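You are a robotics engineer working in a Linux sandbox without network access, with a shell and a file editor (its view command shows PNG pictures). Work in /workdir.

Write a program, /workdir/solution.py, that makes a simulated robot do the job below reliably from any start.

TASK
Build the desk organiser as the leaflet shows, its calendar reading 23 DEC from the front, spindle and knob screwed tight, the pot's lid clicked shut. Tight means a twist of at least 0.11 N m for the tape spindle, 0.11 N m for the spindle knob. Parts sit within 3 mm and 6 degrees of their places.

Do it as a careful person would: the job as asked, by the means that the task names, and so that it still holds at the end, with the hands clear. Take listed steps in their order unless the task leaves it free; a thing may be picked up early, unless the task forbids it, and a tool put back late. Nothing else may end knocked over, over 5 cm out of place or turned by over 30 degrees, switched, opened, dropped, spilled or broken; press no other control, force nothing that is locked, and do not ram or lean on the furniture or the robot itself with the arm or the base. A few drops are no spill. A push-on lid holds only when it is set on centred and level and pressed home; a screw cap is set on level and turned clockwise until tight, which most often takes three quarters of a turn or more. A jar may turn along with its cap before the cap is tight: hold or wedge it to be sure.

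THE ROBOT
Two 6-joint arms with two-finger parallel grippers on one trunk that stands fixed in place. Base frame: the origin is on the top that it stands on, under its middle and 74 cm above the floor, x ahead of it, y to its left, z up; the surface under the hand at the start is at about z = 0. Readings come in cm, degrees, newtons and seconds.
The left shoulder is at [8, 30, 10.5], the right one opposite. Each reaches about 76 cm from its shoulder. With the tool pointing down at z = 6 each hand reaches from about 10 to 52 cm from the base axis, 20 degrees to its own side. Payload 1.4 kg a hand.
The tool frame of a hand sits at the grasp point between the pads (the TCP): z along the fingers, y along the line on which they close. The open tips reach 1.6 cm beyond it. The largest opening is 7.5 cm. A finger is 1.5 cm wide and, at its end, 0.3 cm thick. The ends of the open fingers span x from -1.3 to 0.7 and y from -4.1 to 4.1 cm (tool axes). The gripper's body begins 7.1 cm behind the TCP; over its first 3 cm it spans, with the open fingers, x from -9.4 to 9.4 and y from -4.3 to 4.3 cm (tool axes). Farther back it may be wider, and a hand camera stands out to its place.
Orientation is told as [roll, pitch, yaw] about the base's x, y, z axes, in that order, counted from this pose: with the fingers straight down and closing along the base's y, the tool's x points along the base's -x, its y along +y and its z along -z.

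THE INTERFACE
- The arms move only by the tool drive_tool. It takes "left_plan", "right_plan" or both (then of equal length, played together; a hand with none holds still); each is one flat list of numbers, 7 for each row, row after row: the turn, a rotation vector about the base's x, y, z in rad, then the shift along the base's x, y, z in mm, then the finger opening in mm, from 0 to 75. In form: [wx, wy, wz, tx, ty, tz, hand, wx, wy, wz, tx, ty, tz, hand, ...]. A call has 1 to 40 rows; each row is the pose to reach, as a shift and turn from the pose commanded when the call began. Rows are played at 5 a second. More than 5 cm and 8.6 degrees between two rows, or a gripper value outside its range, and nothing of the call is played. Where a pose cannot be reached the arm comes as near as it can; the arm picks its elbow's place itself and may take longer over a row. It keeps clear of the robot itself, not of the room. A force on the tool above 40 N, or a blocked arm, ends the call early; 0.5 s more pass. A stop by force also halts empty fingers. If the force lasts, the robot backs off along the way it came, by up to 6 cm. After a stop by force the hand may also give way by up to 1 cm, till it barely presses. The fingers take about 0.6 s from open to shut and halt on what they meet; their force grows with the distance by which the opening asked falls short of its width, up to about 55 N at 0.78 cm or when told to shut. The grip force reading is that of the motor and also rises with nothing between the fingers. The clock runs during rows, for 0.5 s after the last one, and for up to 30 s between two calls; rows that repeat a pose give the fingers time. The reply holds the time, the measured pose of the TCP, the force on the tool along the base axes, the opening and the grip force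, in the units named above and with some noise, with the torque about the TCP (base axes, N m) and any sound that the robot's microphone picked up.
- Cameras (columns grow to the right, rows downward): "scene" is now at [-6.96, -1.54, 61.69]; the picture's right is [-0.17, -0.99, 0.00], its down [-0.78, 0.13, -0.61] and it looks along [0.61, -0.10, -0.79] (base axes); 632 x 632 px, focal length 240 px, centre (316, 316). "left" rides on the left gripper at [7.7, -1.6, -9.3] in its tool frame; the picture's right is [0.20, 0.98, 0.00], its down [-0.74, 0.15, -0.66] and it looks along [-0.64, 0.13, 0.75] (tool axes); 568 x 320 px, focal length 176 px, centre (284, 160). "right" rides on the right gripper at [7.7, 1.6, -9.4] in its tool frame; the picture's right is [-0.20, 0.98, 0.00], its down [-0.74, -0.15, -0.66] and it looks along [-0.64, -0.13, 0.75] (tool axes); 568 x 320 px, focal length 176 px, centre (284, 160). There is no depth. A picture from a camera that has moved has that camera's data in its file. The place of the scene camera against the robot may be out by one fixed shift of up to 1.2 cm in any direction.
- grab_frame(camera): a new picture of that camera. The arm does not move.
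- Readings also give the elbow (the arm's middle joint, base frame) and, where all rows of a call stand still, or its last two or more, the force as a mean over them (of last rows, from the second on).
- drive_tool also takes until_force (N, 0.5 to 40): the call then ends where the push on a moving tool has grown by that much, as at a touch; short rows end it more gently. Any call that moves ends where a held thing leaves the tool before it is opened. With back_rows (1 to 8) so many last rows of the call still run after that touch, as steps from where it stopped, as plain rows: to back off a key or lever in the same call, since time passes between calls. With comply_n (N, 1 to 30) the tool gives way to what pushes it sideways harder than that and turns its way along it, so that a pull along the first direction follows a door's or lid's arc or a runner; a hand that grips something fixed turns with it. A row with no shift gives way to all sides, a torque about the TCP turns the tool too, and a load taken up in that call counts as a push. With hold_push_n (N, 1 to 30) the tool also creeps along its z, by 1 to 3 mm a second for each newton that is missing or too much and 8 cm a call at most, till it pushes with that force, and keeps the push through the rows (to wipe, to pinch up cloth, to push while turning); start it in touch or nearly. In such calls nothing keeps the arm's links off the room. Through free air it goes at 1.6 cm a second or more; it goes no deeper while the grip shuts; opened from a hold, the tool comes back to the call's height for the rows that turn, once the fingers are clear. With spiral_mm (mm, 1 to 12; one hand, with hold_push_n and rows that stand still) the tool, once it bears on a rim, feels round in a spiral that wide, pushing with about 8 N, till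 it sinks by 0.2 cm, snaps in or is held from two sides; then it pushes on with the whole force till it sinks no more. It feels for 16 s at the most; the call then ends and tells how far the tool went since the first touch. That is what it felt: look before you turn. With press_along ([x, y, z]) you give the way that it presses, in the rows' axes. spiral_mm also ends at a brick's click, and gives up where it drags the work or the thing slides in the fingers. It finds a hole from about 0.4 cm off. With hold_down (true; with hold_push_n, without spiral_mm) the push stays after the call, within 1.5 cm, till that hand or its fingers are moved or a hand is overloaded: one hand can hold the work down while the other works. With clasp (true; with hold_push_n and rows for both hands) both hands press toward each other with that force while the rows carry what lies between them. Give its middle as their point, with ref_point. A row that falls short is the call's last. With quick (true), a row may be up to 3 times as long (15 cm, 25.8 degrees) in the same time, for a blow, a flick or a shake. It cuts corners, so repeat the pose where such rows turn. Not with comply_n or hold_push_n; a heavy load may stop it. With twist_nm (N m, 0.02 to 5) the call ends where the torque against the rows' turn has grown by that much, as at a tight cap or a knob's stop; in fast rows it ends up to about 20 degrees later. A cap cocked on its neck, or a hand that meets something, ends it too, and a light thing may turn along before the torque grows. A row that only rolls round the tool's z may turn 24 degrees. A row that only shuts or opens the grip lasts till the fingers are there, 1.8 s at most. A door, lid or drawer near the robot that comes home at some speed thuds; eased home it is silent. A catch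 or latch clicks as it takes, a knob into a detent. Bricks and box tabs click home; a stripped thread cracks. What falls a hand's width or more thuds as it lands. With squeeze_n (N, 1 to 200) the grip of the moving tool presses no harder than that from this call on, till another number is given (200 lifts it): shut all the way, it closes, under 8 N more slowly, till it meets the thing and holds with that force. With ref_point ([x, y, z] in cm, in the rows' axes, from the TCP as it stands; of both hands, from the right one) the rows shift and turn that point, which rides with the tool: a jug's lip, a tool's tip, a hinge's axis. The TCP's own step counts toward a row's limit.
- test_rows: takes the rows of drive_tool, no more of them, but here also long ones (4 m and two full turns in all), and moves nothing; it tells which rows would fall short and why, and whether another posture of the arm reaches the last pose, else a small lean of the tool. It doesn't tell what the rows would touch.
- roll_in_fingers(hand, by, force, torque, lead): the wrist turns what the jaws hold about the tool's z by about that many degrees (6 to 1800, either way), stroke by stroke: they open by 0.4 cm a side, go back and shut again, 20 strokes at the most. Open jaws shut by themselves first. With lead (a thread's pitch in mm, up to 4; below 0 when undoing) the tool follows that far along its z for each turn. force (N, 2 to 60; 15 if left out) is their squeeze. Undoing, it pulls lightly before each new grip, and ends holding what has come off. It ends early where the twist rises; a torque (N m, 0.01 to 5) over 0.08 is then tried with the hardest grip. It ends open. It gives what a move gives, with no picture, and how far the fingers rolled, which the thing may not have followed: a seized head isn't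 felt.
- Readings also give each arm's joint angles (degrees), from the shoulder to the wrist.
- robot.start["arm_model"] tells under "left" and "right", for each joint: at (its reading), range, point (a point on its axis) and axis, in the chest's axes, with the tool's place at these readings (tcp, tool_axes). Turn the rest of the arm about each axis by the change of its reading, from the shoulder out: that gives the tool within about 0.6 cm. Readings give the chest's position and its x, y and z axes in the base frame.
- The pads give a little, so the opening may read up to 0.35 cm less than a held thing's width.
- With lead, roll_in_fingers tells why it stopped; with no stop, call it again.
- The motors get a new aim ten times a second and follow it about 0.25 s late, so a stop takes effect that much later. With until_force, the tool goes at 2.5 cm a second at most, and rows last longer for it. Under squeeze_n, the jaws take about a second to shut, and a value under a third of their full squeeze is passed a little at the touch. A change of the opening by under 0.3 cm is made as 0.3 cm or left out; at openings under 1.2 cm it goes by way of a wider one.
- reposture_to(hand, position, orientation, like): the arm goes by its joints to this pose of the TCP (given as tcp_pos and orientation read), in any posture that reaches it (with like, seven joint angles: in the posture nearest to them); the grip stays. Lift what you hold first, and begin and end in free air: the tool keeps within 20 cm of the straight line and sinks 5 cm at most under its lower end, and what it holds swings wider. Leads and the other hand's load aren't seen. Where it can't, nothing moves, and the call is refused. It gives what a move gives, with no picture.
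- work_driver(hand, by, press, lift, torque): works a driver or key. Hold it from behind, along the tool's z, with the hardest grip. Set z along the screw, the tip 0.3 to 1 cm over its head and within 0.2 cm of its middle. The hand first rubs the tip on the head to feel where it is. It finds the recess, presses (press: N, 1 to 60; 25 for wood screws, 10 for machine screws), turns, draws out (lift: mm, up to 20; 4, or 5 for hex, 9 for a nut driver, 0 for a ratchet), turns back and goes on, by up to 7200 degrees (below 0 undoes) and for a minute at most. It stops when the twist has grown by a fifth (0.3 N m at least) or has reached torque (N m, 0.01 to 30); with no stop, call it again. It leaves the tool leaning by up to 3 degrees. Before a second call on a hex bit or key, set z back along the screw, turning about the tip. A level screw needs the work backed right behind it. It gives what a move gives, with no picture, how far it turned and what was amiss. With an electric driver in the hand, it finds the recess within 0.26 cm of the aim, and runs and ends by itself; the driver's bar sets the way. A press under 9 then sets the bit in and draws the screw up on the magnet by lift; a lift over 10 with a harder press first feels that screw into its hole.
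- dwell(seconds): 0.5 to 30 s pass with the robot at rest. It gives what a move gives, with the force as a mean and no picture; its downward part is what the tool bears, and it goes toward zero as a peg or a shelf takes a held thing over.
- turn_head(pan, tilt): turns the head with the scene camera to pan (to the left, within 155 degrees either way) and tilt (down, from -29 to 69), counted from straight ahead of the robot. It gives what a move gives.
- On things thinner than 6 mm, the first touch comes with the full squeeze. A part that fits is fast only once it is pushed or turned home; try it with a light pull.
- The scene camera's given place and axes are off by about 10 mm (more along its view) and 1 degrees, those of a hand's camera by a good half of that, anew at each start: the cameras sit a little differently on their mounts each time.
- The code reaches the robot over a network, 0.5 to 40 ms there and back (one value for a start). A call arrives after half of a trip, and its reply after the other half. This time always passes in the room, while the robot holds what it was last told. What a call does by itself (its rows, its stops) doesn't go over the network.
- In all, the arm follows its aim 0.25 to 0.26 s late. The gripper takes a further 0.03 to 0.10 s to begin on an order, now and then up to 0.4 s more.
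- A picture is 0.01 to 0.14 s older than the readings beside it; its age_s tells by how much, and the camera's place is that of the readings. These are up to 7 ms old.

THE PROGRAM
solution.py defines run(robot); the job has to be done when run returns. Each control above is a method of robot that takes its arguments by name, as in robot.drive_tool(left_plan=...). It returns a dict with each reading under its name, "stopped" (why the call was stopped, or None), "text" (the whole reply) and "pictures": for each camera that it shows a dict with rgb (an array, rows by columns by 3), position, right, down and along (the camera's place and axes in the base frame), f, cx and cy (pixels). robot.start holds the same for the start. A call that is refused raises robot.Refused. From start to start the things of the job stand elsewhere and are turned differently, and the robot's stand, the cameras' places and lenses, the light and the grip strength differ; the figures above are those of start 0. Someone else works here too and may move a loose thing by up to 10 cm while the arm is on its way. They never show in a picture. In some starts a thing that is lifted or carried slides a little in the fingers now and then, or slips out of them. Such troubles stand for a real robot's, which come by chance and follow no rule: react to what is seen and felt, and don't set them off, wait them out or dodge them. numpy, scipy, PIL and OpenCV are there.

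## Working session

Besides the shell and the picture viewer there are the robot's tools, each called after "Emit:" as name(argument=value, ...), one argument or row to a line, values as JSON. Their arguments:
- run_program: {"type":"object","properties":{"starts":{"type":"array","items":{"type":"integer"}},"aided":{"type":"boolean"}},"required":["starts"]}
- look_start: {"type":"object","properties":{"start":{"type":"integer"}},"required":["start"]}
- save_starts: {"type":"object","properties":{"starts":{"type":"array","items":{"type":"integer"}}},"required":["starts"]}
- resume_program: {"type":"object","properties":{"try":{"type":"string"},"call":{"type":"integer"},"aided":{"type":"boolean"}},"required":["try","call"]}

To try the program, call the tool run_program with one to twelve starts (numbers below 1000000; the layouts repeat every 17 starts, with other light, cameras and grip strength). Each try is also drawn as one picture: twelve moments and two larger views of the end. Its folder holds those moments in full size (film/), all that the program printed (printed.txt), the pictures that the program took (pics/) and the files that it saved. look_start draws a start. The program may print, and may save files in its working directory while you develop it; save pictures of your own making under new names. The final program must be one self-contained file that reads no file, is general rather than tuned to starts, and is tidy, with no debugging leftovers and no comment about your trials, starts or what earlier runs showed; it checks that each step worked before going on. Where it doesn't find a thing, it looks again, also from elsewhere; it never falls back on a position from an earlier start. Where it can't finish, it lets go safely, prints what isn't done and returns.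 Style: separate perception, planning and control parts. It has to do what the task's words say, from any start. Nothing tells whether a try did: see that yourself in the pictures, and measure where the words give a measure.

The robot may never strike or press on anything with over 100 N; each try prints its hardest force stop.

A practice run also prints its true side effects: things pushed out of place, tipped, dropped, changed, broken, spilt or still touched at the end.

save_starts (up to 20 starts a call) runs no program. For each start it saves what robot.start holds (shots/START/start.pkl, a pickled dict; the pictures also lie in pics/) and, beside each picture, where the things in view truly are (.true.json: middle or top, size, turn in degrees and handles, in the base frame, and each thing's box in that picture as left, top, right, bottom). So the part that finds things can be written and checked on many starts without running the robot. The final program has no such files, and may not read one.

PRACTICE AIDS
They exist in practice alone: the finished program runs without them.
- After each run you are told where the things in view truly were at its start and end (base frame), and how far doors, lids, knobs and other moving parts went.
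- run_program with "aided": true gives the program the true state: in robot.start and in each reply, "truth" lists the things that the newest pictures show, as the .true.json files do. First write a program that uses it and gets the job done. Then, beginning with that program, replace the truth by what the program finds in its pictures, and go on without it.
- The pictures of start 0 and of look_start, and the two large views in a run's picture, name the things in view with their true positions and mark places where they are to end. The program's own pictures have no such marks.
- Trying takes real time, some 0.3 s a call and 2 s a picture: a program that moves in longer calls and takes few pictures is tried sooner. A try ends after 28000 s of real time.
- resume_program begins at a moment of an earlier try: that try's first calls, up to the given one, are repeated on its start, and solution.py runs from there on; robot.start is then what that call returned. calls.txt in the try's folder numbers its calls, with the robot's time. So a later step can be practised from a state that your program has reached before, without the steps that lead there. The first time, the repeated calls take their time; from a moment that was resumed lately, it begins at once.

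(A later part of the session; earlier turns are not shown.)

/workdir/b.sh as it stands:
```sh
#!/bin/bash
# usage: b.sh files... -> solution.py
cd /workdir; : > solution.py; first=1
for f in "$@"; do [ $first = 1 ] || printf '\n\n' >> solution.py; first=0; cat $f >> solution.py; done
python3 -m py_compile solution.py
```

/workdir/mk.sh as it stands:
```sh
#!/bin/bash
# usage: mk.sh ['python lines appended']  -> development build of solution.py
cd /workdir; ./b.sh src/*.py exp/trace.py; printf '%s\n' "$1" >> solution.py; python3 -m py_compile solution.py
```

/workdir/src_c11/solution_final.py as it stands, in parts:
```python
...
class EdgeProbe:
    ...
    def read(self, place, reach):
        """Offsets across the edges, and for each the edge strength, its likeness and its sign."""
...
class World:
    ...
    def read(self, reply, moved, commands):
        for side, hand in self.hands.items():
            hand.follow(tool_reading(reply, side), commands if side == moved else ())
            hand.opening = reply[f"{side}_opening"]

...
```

```bash
cd /workdir && cat src/70_job.py
```

```text
# ---------------------------------------------------------------------------
# Control: looking round, and handling the parts
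# ---------------------------------------------------------------------------

SCREW_SQUEEZE, RUN_DOWN_TWIST, PROOF_TWIST = 32, 0.15, 0.19
MOST_STROKES = 30


def has_changed(scene):
    """Whether any of some things has left the place that was noted for it."""
    return any(not thing.known or norm(thing.pose[:3, 3] - at) > 1.2 for thing, at in scene.items())


class Scout:
    """Takes the pictures. One arm works at a time, while the other waits aside."""

    def __init__(self, robot, world, arms):
        self.robot, self.world, self.arms = robot, world, arms
        self.busy = None

    def use(self, side):
        if self.busy not in (None, side):
            self.arms[self.busy].park()
        self.busy = side
        return self.arms.get(side)

    def take(self, camera, things=None):
        view = self.world.see(camera, self.robot.grab_frame(camera=camera)["pictures"][camera], things)
        trace_view(self.world, view)
        return view

    def look(self, camera):
        view = self.take(camera)
        if self.world.missing():
            self.world.search(view)
            trace_view(self.world, view)
        return view

    def overlook(self):
        self.use(None)
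        self.world.search(self.look("scene"))

    def begin(self):
        """Gets the arms out of the way, takes stock of the table, and lets each hand find its bearings."""
        for side, arm in self.arms.items():
            arm.move(hand_pose(np.r_[arm.hand.pose[:2, 3], 15], 0, 6 * DEG))
            arm.park()
            self.take(side)
        self.overlook()
        for side, arm in self.arms.items():
            self.visit(self.world.base, arm.chain.foot * (1, 0.8, 0) + (22, 0, 2), [], [side])

    def visit(self, thing, target, earlier, sides=SIDES):
        """Looks at a point from close by with an empty hand, and from elsewhere than before."""
        sides = [side for side in sides if not self.world.load_of(self.world.hands[side])]
        side, joints = plan_view(self.world, thing, target, earlier, self.busy, sides)
        trace("view", thing.name, target, side)
        thing.searched += 3.0 * (np.linalg.norm(self.world.ground - target, axis=1) < 6)
        if side is None:
            earlier.append(target)
            return
        self.use(side).travel(joints, WIDEST)
        self.look(side)
        earlier.append(self.world.cameras[side].pose[:3, 3])

    def watch(self, side, part):
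        """Looks how the held part sits in the fingers. A divider shows the hand's camera little but its edge."""
        part.loosen(part.play(inverse(part.local), 0.05, 0.01, 0.3, 1.0))
        if part.kind.slots:
            self.take("scene", [self.world.base, part])
            trace("scene", part.seen == self.world.looks, self.world.base.seen == self.world.looks, difference(part.held, part.local) / [1, 1, 1, DEG, DEG, DEG], seat_error(self.world, part)[0])
        self.look(side)
        trace("held", part.seen == self.world.looks, self.world.base.seen == self.world.looks, difference(part.held, part.local) / [1, 1, 1, DEG, DEG, DEG], seat_error(self.world, part)[0])

    def examine(self, part):
        """Measures a part anew, from several sides."""
        part.unsettle()
        earlier = []
        while part.known and len(earlier) < 3:
            self.visit(part, part.pose[:3, 3], earlier)
        self.locate(part)

    def locate(self, part):
        """Looks round until the things have been made out, this part above all."""
        world, earlier = self.world, collections.defaultdict(list)
        for _ in range(24):
            thing, target = next_sight(world, part, self.busy)
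            if thing is None:
                return
            self.visit(thing, target, earlier[thing])
            if len(earlier[thing]) % 3 == 0:
                thing.doubted()
                if not thing.known:
                    self.overlook()
        if not (world.base.known and part.known and part.sure and part.legible):
            raise Setback(f"the {part.name if world.base.known else 'base'} was not found")


class Seating:
    """Brings a held part down into its seat, or a slot of the rack, by feel. It goes in by one corner, which is
    slid to the well's wall before the rest is let down. Where it meets a rim, it is rubbed into the opening."""

    def __init__(self, scout, part, move, tipping, direction):
        self.scout, self.world, self.arm = scout, scout.world, scout.arms[move.side]
        self.part, self.spot, self.spin, self.bite = part, move.spot, move.spin, tipping.bite
        self.toward = np.r_[direction, 0.0]
        self.inset = -self.toward * np.r_[tipping.inset, 0]
        self.tilt = rot(np.cross(Z, self.toward * np.r_[tipping.lean, 0] * DEG))
        corners = apply(self.spin, part.shape.corners)
        self.corner = corners[(corners @ self.tilt[2]).argmin()]

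    def seat(self):
        return seat_pose(self.world, self.part) if self.spot is None else self.spot

    def place(self, height, shift=0 * Z, tilt=UPRIGHT):
        """The part's pose with its leading corner at a height over the seat."""
        return self.seat() @ shifted(turned(self.spin, tilt, self.corner), shift + height * Z)

    def over_opening(self, height):
        along = self.tilt @ Z * [1, 1, 0] * max(height - self.part.kind.entry - 0.5, 0)
        return self.place(height, self.inset + along, self.tilt)

    def tool(self, place):
        return place @ inverse(self.part.local)

    def merit(self, space):
        """How much room the joints and the gripper have on the way in; zero where there is too little."""
        entry, hand = self.part.kind.entry, self.arm.hand
        places = [self.over_opening(entry + gap) for gap in (2.0, 0.2)] + [self.place(entry + 0.2, 0 * Z, self.tilt)]
        joints = hand.joints_for(self.tool(np.array(places)))
        gaps = space.gaps(joints, loaded_body(hand.opening, self.part, self.part.local)).min(0)
        margin = hand.margin(joints).min()
        if margin < DEG or gaps.min() < 0.05:
            return 0.0
        return min(margin / (6 * DEG), 1) * np.minimum(gaps + 0.3, 1).prod()

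    def height(self):
        """How far the part's lowest point has yet to go."""
        return apply(inverse(self.seat()) @ self.part.pose, self.part.shape.corners)[:, 2].min() - self.corner[2]

    def lower(self, place, aim, enough, speed, sweep):
        """Lowers the part through the poses that place gives for its heights; tells whether it got far enough."""
        axes = self.seat()[:3, :3]
        self.arm.glide(self.tool(place(aim)), speed)
        trace("probe", enough, np.r_[seat_error(self.world, self.part)[0][:2], self.height()])
        for side in (1, -1):
            if self.height() > enough:
                lightly = self.tool(place(max(aim, self.height() - 0.25)))
                self.arm.rub(lightly, sweep * axes[:, 1], side * 0.2 * axes[:, 0])
                self.arm.glide(self.tool(place(aim)), speed)
                trace("rubbed", np.r_[seat_error(self.world, self.part)[0][:2], self.height()])
        return self.height() <= enough

    def attempt(self, push):
        """One try from above; push is how far the corner is aimed beyond the wall."""
        arm, part, entry, proud = self.arm, self.part, self.part.kind.entry, self.part.kind.proud
        trace("lead", self.toward)
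        arm.move(self.tool(self.over_opening(entry + 0.5)), 0.8)
        self.scout.watch(arm.side, part)
        arm.settle(self.tool(self.over_opening(entry + 0.4)), 0.07, apply(part.local, self.corner[2] * Z), 0.3)
        depth, enough = max(entry - 0.6, proud - 0.15), max(entry - 0.55 * self.bite, proud + 0.2)
        down = self.lower(self.over_opening, depth, enough, 0.15, 0.35)
        if down and self.toward.any():
            arm.glide(self.tool(self.place(depth, push * self.toward, self.tilt)), 0.2)
            arm.glide(self.tool(self.place(depth, push * self.toward)), 0.15)
            trace("slid", np.r_[seat_error(self.world, self.part)[0][:2], self.height()])
        home = proud + np.clip(entry - proud - 0.3, 0.25, 0.35)
        if down and (depth > proud or self.toward.any()):
            down = self.lower(self.place, proud - 0.15, home - 0.05, 0.3, 0.25)
        arm.hand.strain()
        self.scout.watch(arm.side, part)
        trace("down", down, np.r_[seat_error(self.world, self.part)[0][:2], self.height()])
        if down and difference(self.seat(), part.pose)[2] < home + 0.03:
            return True
        part.loosen(part.play(inverse(part.local), 0.12, 0.01, 0.3, 1.5))
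        arm.move(shifted(arm.hand.pose, (entry + 0.3 - self.height()) * Z), 0.5)
        return False


class Fitter:
    """Picks parts up, puts them down and fastens them, and checks each of these steps."""

    def __init__(self, world, scout):
        self.world, self.scout = world, scout
        self.outlooks = []

    def grip(self, part, move):
        arm, planned = self.scout.use(move.side), part.pose
        tool = planned @ move.grasp
        lift = way_out_length(part, planned, tool) * way_out(tool)
        arm.travel(arm.hand.joints_for(shifted(tool, lift)), move.opening)
        scene = {thing: thing.pose[:3, 3] for thing in self.world.known()}
        self.scout.look(arm.side)
        shift = difference(planned, part.pose)
        trace("pick", part.name, "seen", part.seen == self.world.looks, shift[:3], shift[3:] / DEG)
        if norm(shift[3:]) > 15 * DEG or has_changed(scene):
            raise Setback("something has moved")
        screened = self.world.hidden_share(arm.side, arm.hand.pose, planned[:3, 3], move.opening, part) > 0.6
        if part.seen < self.world.looks - screened:
            part.sure = False
            raise Setback(f"the {part.name} was not made out")
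        tool = part.pose @ move.grasp
        arm.settle(shifted(tool, lift), 0.3)
        arm.move(shifted(tool, 0.1 * Z), 1.0)
        arm.settle(tool, 0.15)
        arm.grip(part.kind.squeeze)
        trace("gripped", arm.hand.opening, move.width)
        if not -0.5 < arm.hand.opening - move.width < 0.3:
            arm.withdraw(part, move.opening)
            part.unsettle()
            raise Setback(f"the fingers missed the {part.name}")
        return arm

    def pick(self, part, move):
        arm = self.grip(part, move)
        self.world.grasped(part, arm.hand, move.grasp)
        trace("grasped", setattr(part, "held", part.local))
        arm.snapped = False
        arm.move(shifted(arm.hand.pose, 2.5 * Z), 0.8)

    def carry(self, part, move, goal):
        """Brings the held part to a pose in the air; the plan must still hold when it is there."""
        arm = self.scout.use(move.side)
        arm.travel(arm.hand.joints_for(goal @ inverse(part.local)))
        scene = {thing: thing.pose[:3, 3] for thing in self.world.known() if thing is not part}
        self.scout.watch(arm.side, part)
        if self.world.base.misses:
            self.scout.look("scene")
        if self.world.base.misses or has_changed(scene):
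            raise Setback("something has moved")
        slide = difference(move.grasp, inverse(part.local))
        if norm(slide[:3]) > 0.45 or norm(slide[3:]) > 6 * DEG:
            raise Setback(f"the {part.name} has slid in the fingers")
        return arm

    def let_go(self, arm, part, opening, seated=False):
        arm.ease()
        if seated:
            self.world.lodge(part)
        else:
            part.detach()
            part.loosen(part.play(np.eye(4), 0.08, 0.08, 1.0, 1.0))
        arm.withdraw(part, opening)
        self.scout.look(arm.side)
        part.sure = part.seen == self.world.looks
        trace("released", part.sure, seat_error(self.world, part)[0], seat_error(self.world, part)[1] / DEG)

    def set_down(self, part, move):
        if part.kind.slots:
            return self.let_go(self.insert(part, move), part, move.opening)
        arm = self.carry(part, move, shifted(move.spot, 2 * Z))
        arm.move(shifted(move.spot, 0.4 * Z) @ inverse(part.local), 0.8)
        arm.glide(shifted(move.spot, -0.1 * Z) @ inverse(part.local), 0.2)
        self.let_go(arm, part, move.opening)

    def put_back(self, part):
        """Returns a held part to where it was taken; failing that, lowers it where it is."""
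        side = next(side for side in SIDES if self.world.hands[side] is part.holder)
        move = Move(side, inverse(part.local), part.held_width, part.held_width + 2 * PICK_GAP, np.eye(4), part.origin)
        try:
            self.set_down(part, move)
        except Setback:
            if part.holder:
                arm, height = self.scout.arms[side], apply(part.pose, part.shape.corners)[:, 2].min()
                arm.glide(shifted(arm.hand.pose, -height * Z), 0.5, arm.FREE_LEAN, until_force=12)
                self.let_go(arm, part, move.opening)

    def seatings(self, part, move):
        """The ways to bring the held part into its seat, the roomiest first."""
        space, tipping = Space(self.world, move.side, part, alone=True), part.kind.tipping
        ways = [Seating(self.scout, part, move, tipping, direction) for direction in tipping.directions]
        merits = np.array([way.merit(space) / (1 + rank / 6) for rank, way in enumerate(ways)])
        trace("merits", merits)
        roomy = [ways[i] for i in np.argsort(-merits)[:3] if merits[i]]
        return roomy or [Seating(self.scout, part, move, LEVEL, (0, 0))]

    def insert(self, part, move):
        """Sets the held part into its well or slot, or on its stud."""
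        ways, above = self.seatings(part, move), part.kind.entry + 2.0
        arm = self.carry(part, move, ways[0].over_opening(above))
        for way, push in zip(itertools.cycle(ways), (0.3, 0.4, 0.3, 0.6)):
            if way.attempt(push):
                return arm
        arm.move(way.tool(way.over_opening(above)), 0.8)
        raise Setback(f"the {part.name} did not go in")

    def stroke(self, arm, part, grasp, proof):
        """Turns the gripped part clockwise; tells whether the twist rose."""
        before, path = arm.hand.pose, screw_stroke(self.world, arm.side, part, grasp, -1)
        if proof:
            free = arm.play(path[:13], 3.0, 4 * DEG, twist_nm=PROOF_TWIST)
        else:
            free = arm.play(path, 3.0, 8 * DEG, twist_nm=RUN_DOWN_TWIST)
        angle = -yaw_of(arm.hand.pose @ inverse(before)) % (2 * math.pi)
        angle = angle if angle < 300 * DEG else 0.0
        part.local = shifted(part.local, -PITCH * angle / (2 * math.pi) * Z)
        part.loosen(doubt(0.01, 0.04, 0.1, 0))
        self.world.base.loosen(doubt(0.1, 0, 0, 0.6))
        trace("turned", angle / DEG, free, arm.hand.joints[5] / DEG)
        return not free

    def run_down(self, arm, part, move):
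        """Turns the gripped part down its stud, stroke by stroke, and proves it with a harder twist."""
        grasp, proof = inverse(part.pose) @ arm.hand.pose, False
        self.world.lodge(part)
        for _ in range(MOST_STROKES):
            stiff = self.stroke(arm, part, grasp, proof)
            if proof and stiff:
                part.fastened = True
                return
            grasp, proof, arm.opening = move.grasp, stiff, move.opening
            back = screw_stroke(self.world, arm.side, part, grasp, 1)
            arm.play(back[:14] if proof else back, 4.0, 24 * DEG, pause=True, quick=True)
            arm.relax()
            self.scout.look(arm.side)
            trace("stroke", part.seen == self.world.looks, seat_error(self.world, part)[0], self.world.base.pose[:3, 3], yaw_of(self.world.base.pose) / DEG)
            arm.grip(SCREW_SQUEEZE)
            if abs(arm.hand.opening - move.width) > 0.4:
                part.unsettle()
                raise Setback(f"the {part.name} is not on its stud")

    def screw(self, arm, part, move):
        arm.ease()
        try:
            self.run_down(arm, part, move)
        finally:
            arm.withdraw(part, move.opening)
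            self.scout.look(arm.side)
        trace("screwed", part.seen == self.world.looks, seat_error(self.world, part)[0], seat_error(self.world, part)[1] / DEG)

    def click(self, arm, part, move):
        """Presses the gripped lid down until it is heard to snap home."""
        arm.grip(FIRM)
        for depth in (2.5, 4.0):
            if not arm.snapped:
                arm.press(arm.hand.pose, depth, 32)
        part.fastened = arm.snapped
        self.let_go(arm, part, move.opening, True)

    def reconsider(self, part):
        """With no move in sight: empties the hand, and looks anew at the part and at its seat."""
        if part.holder:
            self.put_back(part)
        for place in (part.pose, seat_pose(self.world, part)):
            self.scout.visit(self.world.base, place[:3, 3], self.outlooks)

    def perform(self, part, move):
        fasten = self.screw if part.kind.fastening == "screw" else self.click
        if part.seated:
            return fasten(self.grip(part, move), part, move)
        if not part.holder:
            self.pick(part, move)
        if move.spot is not None:
            self.set_down(part, move)
        elif part.kind.fastening:
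            fasten(self.insert(part, move), part, move)
        else:
            self.let_go(self.insert(part, move), part, move.width + 2 * RELEASE_GAP, True)

    def advance(self, part):
        """Takes the part one step nearer to being in its seat and fast."""
        world = self.world
        self.scout.locate(part)
        world.review(part)
        if not (part.holder or part.seated) and norm(seat_error(world, part)[0]) < 1.5:
            self.scout.examine(part)
            world.review(part)
        if part.done:
            return
        move = plan_move(world, part)
        if move is None:
            self.reconsider(part)
            raise Setback(f"there is no way to take the {part.name} to its place")
        trace_move(self, part, move)
        try:
            self.perform(part, move)
        except Setback:
            part.failures.append(world.hands[move.side].pose)
            raise


# ---------------------------------------------------------------------------
# The job
# ---------------------------------------------------------------------------

ROUNDS_A_PART = 12


class Job:
    def __init__(self, robot):
        self.world = World(robot.start)
        self.arms = {side: Arm(robot, self.world, side) for side in SIDES}
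        self.scout = Scout(robot, self.world, self.arms)
        self.fitter = Fitter(self.world, self.scout)
        self.parts = [self.world.things[kind.name] for kind in PARTS]
        self.rounds, self.trouble = collections.Counter(), "it did not stay in its place"

    def next_part(self):
        """The part in hand, else the first one in the leaflet's order that is not done."""
        return min((part for part in self.parts if not part.done), key=lambda part: not part.holder, default=None)

    def review(self):
        for part in self.parts:
            if part.known and part.seated:
                self.world.review(part)

    def work_on(self, part):
        """One round of work on a part. After a setback the next round begins from what is then known."""
        self.rounds[part] += 1
        if self.rounds[part] > ROUNDS_A_PART:
            raise Setback(f"the {part.name} could not be fitted ({self.trouble})")
        try:
            self.fitter.advance(part)
        except Setback as setback:
            print(f"Setback with the {part.name}: {setback}.")
            self.trouble = setback
            trace("SETBACK", setback)
        self.review()

    def inspect(self):
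        """Looks over the organiser once more, and checks each part's seat."""
        earlier = []
        for x in (-10, 0, 10):
            self.scout.visit(self.world.base, apply(self.world.base.pose, (x, 0, 4)), earlier)
        self.review()
        trace("final", *[(part.name, part.seen > self.world.looks - 3, seat_error(self.world, part)[0], round(seat_error(self.world, part)[1] / DEG, 1)) for part in self.parts])

    def assemble(self):
        while part := self.next_part():
            self.work_on(part)
            if not self.next_part():
                self.inspect()

    def finish(self):
        """Empties the hands and takes them away."""
        for part in self.parts:
            if part.holder:
                self.fitter.put_back(part)
        self.scout.use(None)


def run(robot):
    job = Job(robot)
    for stage in ((job.scout.begin, job.assemble), (job.finish,)):
        try:
            for step in stage:
                step()
        except (Setback, robot.Refused, np.linalg.LinAlgError) as trouble:
            print(f"Stopped: {trouble}.")
    undone = [part.name for part in job.parts if not part.done]
    print(f"Not done: {', '.join(undone)}." if undone else "The organiser is built.")
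```

Emit:
resume_program(
  try="034_start236",
  call=423,
)

```text
start 236: the program ran to its end; ended at 1083 s after 56 calls; force stops 0; side effects: none; picture: runs/035_start236/film.png
truly, at the start (base frame, cm): organiser base middle [28.6, -15.9, 1.5], turned -90.0 degrees; letter divider middle [34.3, 31.9, 2.9], turned -92.0 degrees; letter divider middle [23.1, 32.3, 3.7], turned -92.0 degrees; letter divider middle [39.9, 31.7, 4.4], turned -92.0 degrees; letter divider middle [28.7, 32.1, 5.2], turned -92.0 degrees; pencil cup middle [42.8, -43.6, 5.3], turned -114.0 degrees; pencil cup middle [42.4, -65.9, 3.8], turned -9.0 degrees; pencil cup middle [23.5, -64.3, 3.0], turned -92.0 degrees; date cube middle [38.3, 21.7, 3.4], turned -2.0 degrees; date cube middle [30.6, 19.0, 3.4], turned -2.0 degrees; month bar middle [23.1, 19.3, 3.1], turned -92.0 degrees; clip pot middle [31.2, -38.3, 2.4], turned 94.0 degrees; tape roll middle [23.3, -54.4, 1.6], turned -154.0 degrees; tape roll middle [21.2, -37.9, 1.6], turned 68.0 degrees; tape roll middle [20.3, -46.2, 1.6], turned -158.0 degrees; clip pot lid middle [31.6, -44.5, 2.1], turned 94.0 degrees
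truly, at the end (base frame, cm): organiser base middle [28.7, -16.4, 1.5], turned -89.0 degrees; letter divider middle [23.8, -5.9, 3.3], turned -90.0 degrees; letter divider middle [27.0, -5.9, 4.1], turned -89.0 degrees; letter divider middle [30.2, -5.9, 4.8], turned -90.0 degrees; letter divider middle [33.4, -5.9, 5.6], turned -90.0 degrees; pencil cup middle [32.6, -14.8, 5.9], turned 96.0 degrees; pencil cup middle [32.6, -21.0, 5.2], turned 16.0 degrees; pencil cup middle [32.7, -27.3, 4.4], turned -11.0 degrees; date cube middle [26.9, -13.6, 3.3], turned -89.0 degrees; date cube middle [27.0, -17.6, 3.3], turned -90.0 degrees; month bar middle [23.3, -15.6, 2.2], turned -89.0 degrees; clip pot middle [25.2, -23.0, 3.0], turned -88.0 degrees; tape roll middle [25.2, -29.0, 2.8], turned -133.0 degrees; tape roll middle [25.3, -29.1, 4.3], turned 167.0 degrees; tape roll middle [25.2, -29.1, 5.8], turned -48.0 degrees; clip pot lid middle [25.2, -23.0, 5.3], turned 176.0 degrees
calls 479 t 1082 rubs 1; 432 orange cup has slid in fingers; 434 orange cup has slid in fingers; The organiser is built.
```

```bash
cd /workdir && cat runs/035_start236/log.txt | cut -c1-220 | head -90; cat runs/035_start236/printed.txt
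```

```text
FIRST 423
MOVE call 423 cpu 1 orange cup right [ 40.8 -65.9   4.7] lean15 yaw70 -> [ 31.  -21.    6.1] lean15 yaw-90 seat
  look 425 right 
  pick orange cup seen True [0.01 0.03 0.01] [-0.02 -0.    0.  ]
  settle [ 0.13 -0.19  0.07] [ 0.52 -0.24 -0.06]
  settle [0.02 0.04 0.38] [ 0.8  -0.12  0.19]
  LAG 427 [ 0.33 -0.06 -0.34] [0.4  0.06 0.44] margin 9.7
  settle [ 0.06 -0.09  0.34] [0.24 0.2  0.37]
  settle [ 0.05 -0.01 -0.06] [-0.   -0.04 -0.05]
  gripped 4.63 4.8
  grasped None
  merits [0.5  0.43 0.37 0.33 0.2  0.27 0.25 0.23]
  look 432 right 
  held True True [ 0.06  0.14 -2.92 -0.97  0.44 -0.  ] [ 0.32 -0.04  0.2 ]
Setback with the orange cup: the orange cup has slid in the fingers.
  SETBACK the orange cup has slid in the fingers
MOVE call 432 cpu 2 orange cup right [ 31.  -21.6   9.4] lean23 yaw-90 -> [ 30.8 -20.7   9.2] lean14 yaw-50 seat
  merits [0.5  0.2  0.   0.   0.2  0.24 0.25 0.23]
  look 434 right 
  held True True [ 0.12  0.3  -3.48  1.02 -0.36 -0.  ] [0.54 0.35 2.06]
Setback with the orange cup: the orange cup has slid in the fingers.
  SETBACK the orange cup has slid in the fingers
MOVE call 434 cpu 2 orange cup right [ 31.1 -21.7  11.8] lean20 yaw-50 -> [ 31.  -21.1   9.8] lean16 yaw90 seat
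  merits [0.5  0.23 0.   0.   0.04 0.27 0.25 0.23]
  look 436 right 
  held True True [ 0.12  0.3  -3.49  1.1  -0.34 -0.  ] [ 0.37 -0.1   2.91]
  lead [1. 0. 0.]
  look 438 right 
  held True True [ 0.12  0.3  -3.5   1.1  -0.32 -0.  ] [ 0.14 -0.04  1.44]
  settle [ 0.04 -0.1  -0.09] [-0.11 -0.07  0.03]
  settle [0.17 0.06 0.18] [ 0.19 -0.15  0.11]
  settle [0.14 0.05 0.17] [ 0.19 -0.15  0.13]
  probe 0.47 [ 0.28 -0.02  0.01]
  slid [0.1  0.25 0.33]
  probe 0.3 [0.   0.23 0.3 ]
  rubbed [ 0.03  0.05 -0.17]
  look 448 right 
  held True True [ 0.12  0.3  -3.49  1.08 -0.31 -0.  ] [-0.08  0.05 -0.17]
  down True [-0.08  0.05 -0.19]
  look 450 right 
  released True [ 0.    0.03 -0.03] 0.25
MOVE call 450 cpu 4 yellow cup right [ 21.7 -64.3   3.3] lean0 yaw-160 -> [ 31.  -27.1   4.7] lean0 yaw-80 seat
  LAG 452 [-0.17  0.01  0.48] [-0.04  0.12 -0.08] margin 15.3
  look 453 right 
  pick yellow cup seen True [0.03 0.03 0.01] [-0.04  0.    0.  ]
  settle [ 0.11 -0.1  -0.24] [-0.53 -0.1  -0.22]
  settle [-0.03  0.08 -0.13] [-0.17  0.31  0.04]
  settle [-0.02 -0.05  0.3 ] [-0.15 -0.12  0.19]
  LAG 456 [-0.24  0.18 -0.45] [-0.53 -0.24  0.29] margin 20.8
  settle [ 0.03 -0.04  0.23] [-0.27  0.02 -0.2 ]
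  gripped 4.66 4.8
  grasped None
  merits [0.5  0.43 0.38 0.33 0.26 0.27 0.25 0.23]
  look 461 right 
  held True True [-0.06 -0.02  0.16 -0.28  0.23 -0.  ] [0.52 0.02 3.29]
  lead [1. 0. 0.]
  look 463 right 
  held True True [-0.04 -0.01  0.18 -0.29  0.07  0.  ] [0.06 0.04 1.44]
  settle [-0.05 -0.09 -0.09] [ 0.11 -0.14  0.01]
  settle [-0.08  0.03 -0.01] [0.18 0.23 0.08]
  settle [ 0.   -0.05 -0.06] [ 0.18 -0.09  0.14]
  probe 0.47 [0.21 0.04 0.09]
  slid [ 0.12 -0.02  0.03]
  probe 0.3 [ 0.01 -0.03 -0.02]
  look 470 right 
  held True True [-0.02 -0.    0.2  -0.3   0.28 -0.  ] [ 0.07 -0.02 -0.01]
  down True [ 0.07 -0.02 -0.02]
  look 472 right 
  released True [0.02 0.01 0.01] 0.3
  view base [27.07 -6.18  4.01] right
  look 474 right 
  view base [ 27.14 -16.18   4.01] right
  look 476 right 
  view base [ 27.22 -26.19   4.01] right
  look 478 right 
  final ('spindle', False, array([ 0.02, -0.04,  0.04]), 0.1) ('pink roll', True, array([-0.04, -0.02,  0.02]), 1.1) ('green roll', True, array([0.06, 0.01, 0.01]), 0.5) ('blue roll', True, array([ 0.04, -0.08, -0.01]), 
The organiser is built.
calls 479 cpu 6.651468642 {'drive_tool': 165, 'grab_frame': 12}
calls 479 t 1082 rubs 1; 432 orange cup has slid in fingers; 434 orange cup has slid in fingers; The organiser is built.
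```

```bash
cd /workdir && ./mk.sh 'CLOCK=1900; RESUME="/workdir/runs/034_start231/snap0450.pkl"' && ls runs/034_start231 | grep snap | tail -8
```

```text
snap0369.pkl
snap0378.pkl
snap0392.pkl
snap0411.pkl
snap0431.pkl
snap0450.pkl
snap0465.pkl
snap0467.pkl
```

Emit:
resume_program(
  try="034_start231",
  call=450,
)

```text
start 231: the program ran to its end; ended at 1123 s after 31 calls; force stops 0; side effects: none; picture: runs/036_start231/film.png
truly, at the start (base frame, cm): organiser base middle [28.5, -18.0, 1.5], turned -90.0 degrees; letter divider middle [32.8, 32.0, 2.9], turned -91.0 degrees; letter divider middle [21.6, 32.2, 3.7], turned -91.0 degrees; letter divider middle [38.4, 31.9, 4.4], turned -91.0 degrees; letter divider middle [27.2, 32.1, 5.2], turned -91.0 degrees; pencil cup middle [39.6, -46.8, 5.3], turned -74.0 degrees; pencil cup middle [45.6, -57.8, 4.1], turned 78.0 degrees; pencil cup middle [44.1, -39.0, 3.6], turned 146.0 degrees; date cube middle [39.6, -9.2, 1.8], turned -112.0 degrees; date cube middle [29.2, 19.1, 3.4], turned -1.0 degrees; month bar middle [21.7, 19.2, 3.1], turned -91.0 degrees; clip pot middle [31.5, -39.2, 2.4], turned 90.0 degrees; tape roll middle [45.0, -65.6, 0.8], turned -147.0 degrees; tape roll middle [23.7, -40.5, 1.6], turned 90.0 degrees; tape roll middle [24.7, -57.8, 1.6], turned 17.0 degrees; clip pot lid middle [31.5, -45.4, 2.1], turned 90.0 degrees
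truly, at the end (base frame, cm): organiser base middle [28.1, -18.5, 1.5], turned -91.0 degrees; letter divider middle [23.5, -7.9, 3.3], turned -91.0 degrees; letter divider middle [26.7, -8.0, 4.1], turned -91.0 degrees; letter divider middle [29.9, -8.0, 4.8], turned -92.0 degrees; letter divider middle [33.2, -8.1, 5.6], turned -92.0 degrees; pencil cup middle [32.0, -17.1, 5.9], turned 145.0 degrees; pencil cup middle [31.7, -23.3, 5.2], turned 155.0 degrees; pencil cup middle [31.6, -29.4, 4.4], turned 114.0 degrees; date cube middle [26.4, -15.6, 3.3], turned -91.0 degrees; date cube middle [26.3, -19.6, 3.3], turned -91.0 degrees; month bar middle [22.6, -17.6, 2.2], turned -91.0 degrees; clip pot middle [24.3, -25.0, 3.0], turned -48.0 degrees; tape roll middle [24.1, -30.9, 2.8], turned 162.0 degrees; tape roll middle [24.1, -31.0, 4.3], turned 7.0 degrees; tape roll middle [24.1, -31.0, 5.8], turned -26.0 degrees; clip pot lid middle [24.3, -25.0, 5.3], turned -142.0 degrees
calls 481 t 1122 rubs 0; 461 yellow cup has slid in fingers; The organiser is built.
```

```bash
cd /workdir && cat runs/036_start231/log.txt | cut -c1-200 | sed -n 10,45p; python3 fin.py && wc -l solution.py && python3 -c "import ast;ast.parse(open('solution.py').read())" && grep -n -i "trace\|debug\|open(\|pickle\|start [0-9]" solution.py | head; cp -r src src_c12 && cp solution.py src_c12/solution_final.py
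```

```text
  gripped 4.61 4.8
  grasped None
  merits [0.5  0.43 0.38 0.33 0.27 0.27 0.24 0.23]
  LAG 459 [0.15 0.15 0.92] [-0.68 -0.24 -0.21] margin 14.1
  look 461 right 
  held True True [ 0.7  -0.25 -3.31 -2.54 -7.89  0.  ] [-0.64  0.12  0.72]
Setback with the yellow cup: the yellow cup has slid in the fingers.
  SETBACK the yellow cup has slid in the fingers
MOVE call 461 cpu 2 yellow cup right [ 31.6 -30.7   8.8] lean30 yaw88 -> [ 31.2 -29.4   8.3] lean14 yaw-52 seat
  merits [0.5  0.43 0.38 0.33 0.24 0.23 0.25 0.23]
  look 463 right 
  held True True [ 0.81 -0.3  -3.36 -2.79 -8.29 -0.  ] [ 0.39 -0.01  2.99]
  lead [1. 0. 0.]
  look 465 right 
  held True True [ 0.84 -0.31 -3.38 -2.86 -8.39 -0.01] [ 0.02 -0.04  1.18]
  settle [ 0.05 -0.12  0.17] [-0.33 -0.14  0.01]
  settle [0.08 0.01 0.1 ] [-0.34 -0.04  0.04]
  settle [-0.03  0.04 -0.08] [ 0.32  0.13 -0.03]
  probe 0.47 [0.24 0.02 0.05]
  slid [ 0.18 -0.01 -0.01]
  probe 0.3 [0.03 0.05 0.  ]
  look 472 right 
  held True True [ 0.83 -0.31 -3.4  -2.79 -8.05 -0.01] [ 0.03  0.02 -0.02]
  down True [ 0.03  0.02 -0.03]
  look 474 right 
  released True [-0.01  0.   -0.03] 0.15
  view base [28.33 -8.78  4.  ] right
  look 476 right 
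  view base [ 28.04 -18.78   4.  ] right
  look 478 right 
  view base [ 27.75 -28.78   4.  ] right
  look 480 right 
  final ('spindle', False, array([ 0.01, -0.02,  0.03]), 0.0) ('pink roll', False, array([-0.06, -0.08,  0.03]), 0.9) ('green roll', False, array([ 0.  , -0.09,  0.01]), 0.5) ('blue roll', True, array
The organiser is built.
calls 481 cpu 4.845359995 {'drive_tool': 125, 'grab_frame': 9}
2466 lines; longer than 120: 0 longest 120
2464 solution.py
346:QUARTER_TURNS = sorted(Rotation.create_group("O").as_matrix().round(), key=lambda turn: -np.trace(turn))
1570:    def room_to_open(self, opening):
1996:            roomy = space.room_to_open(opening)
```

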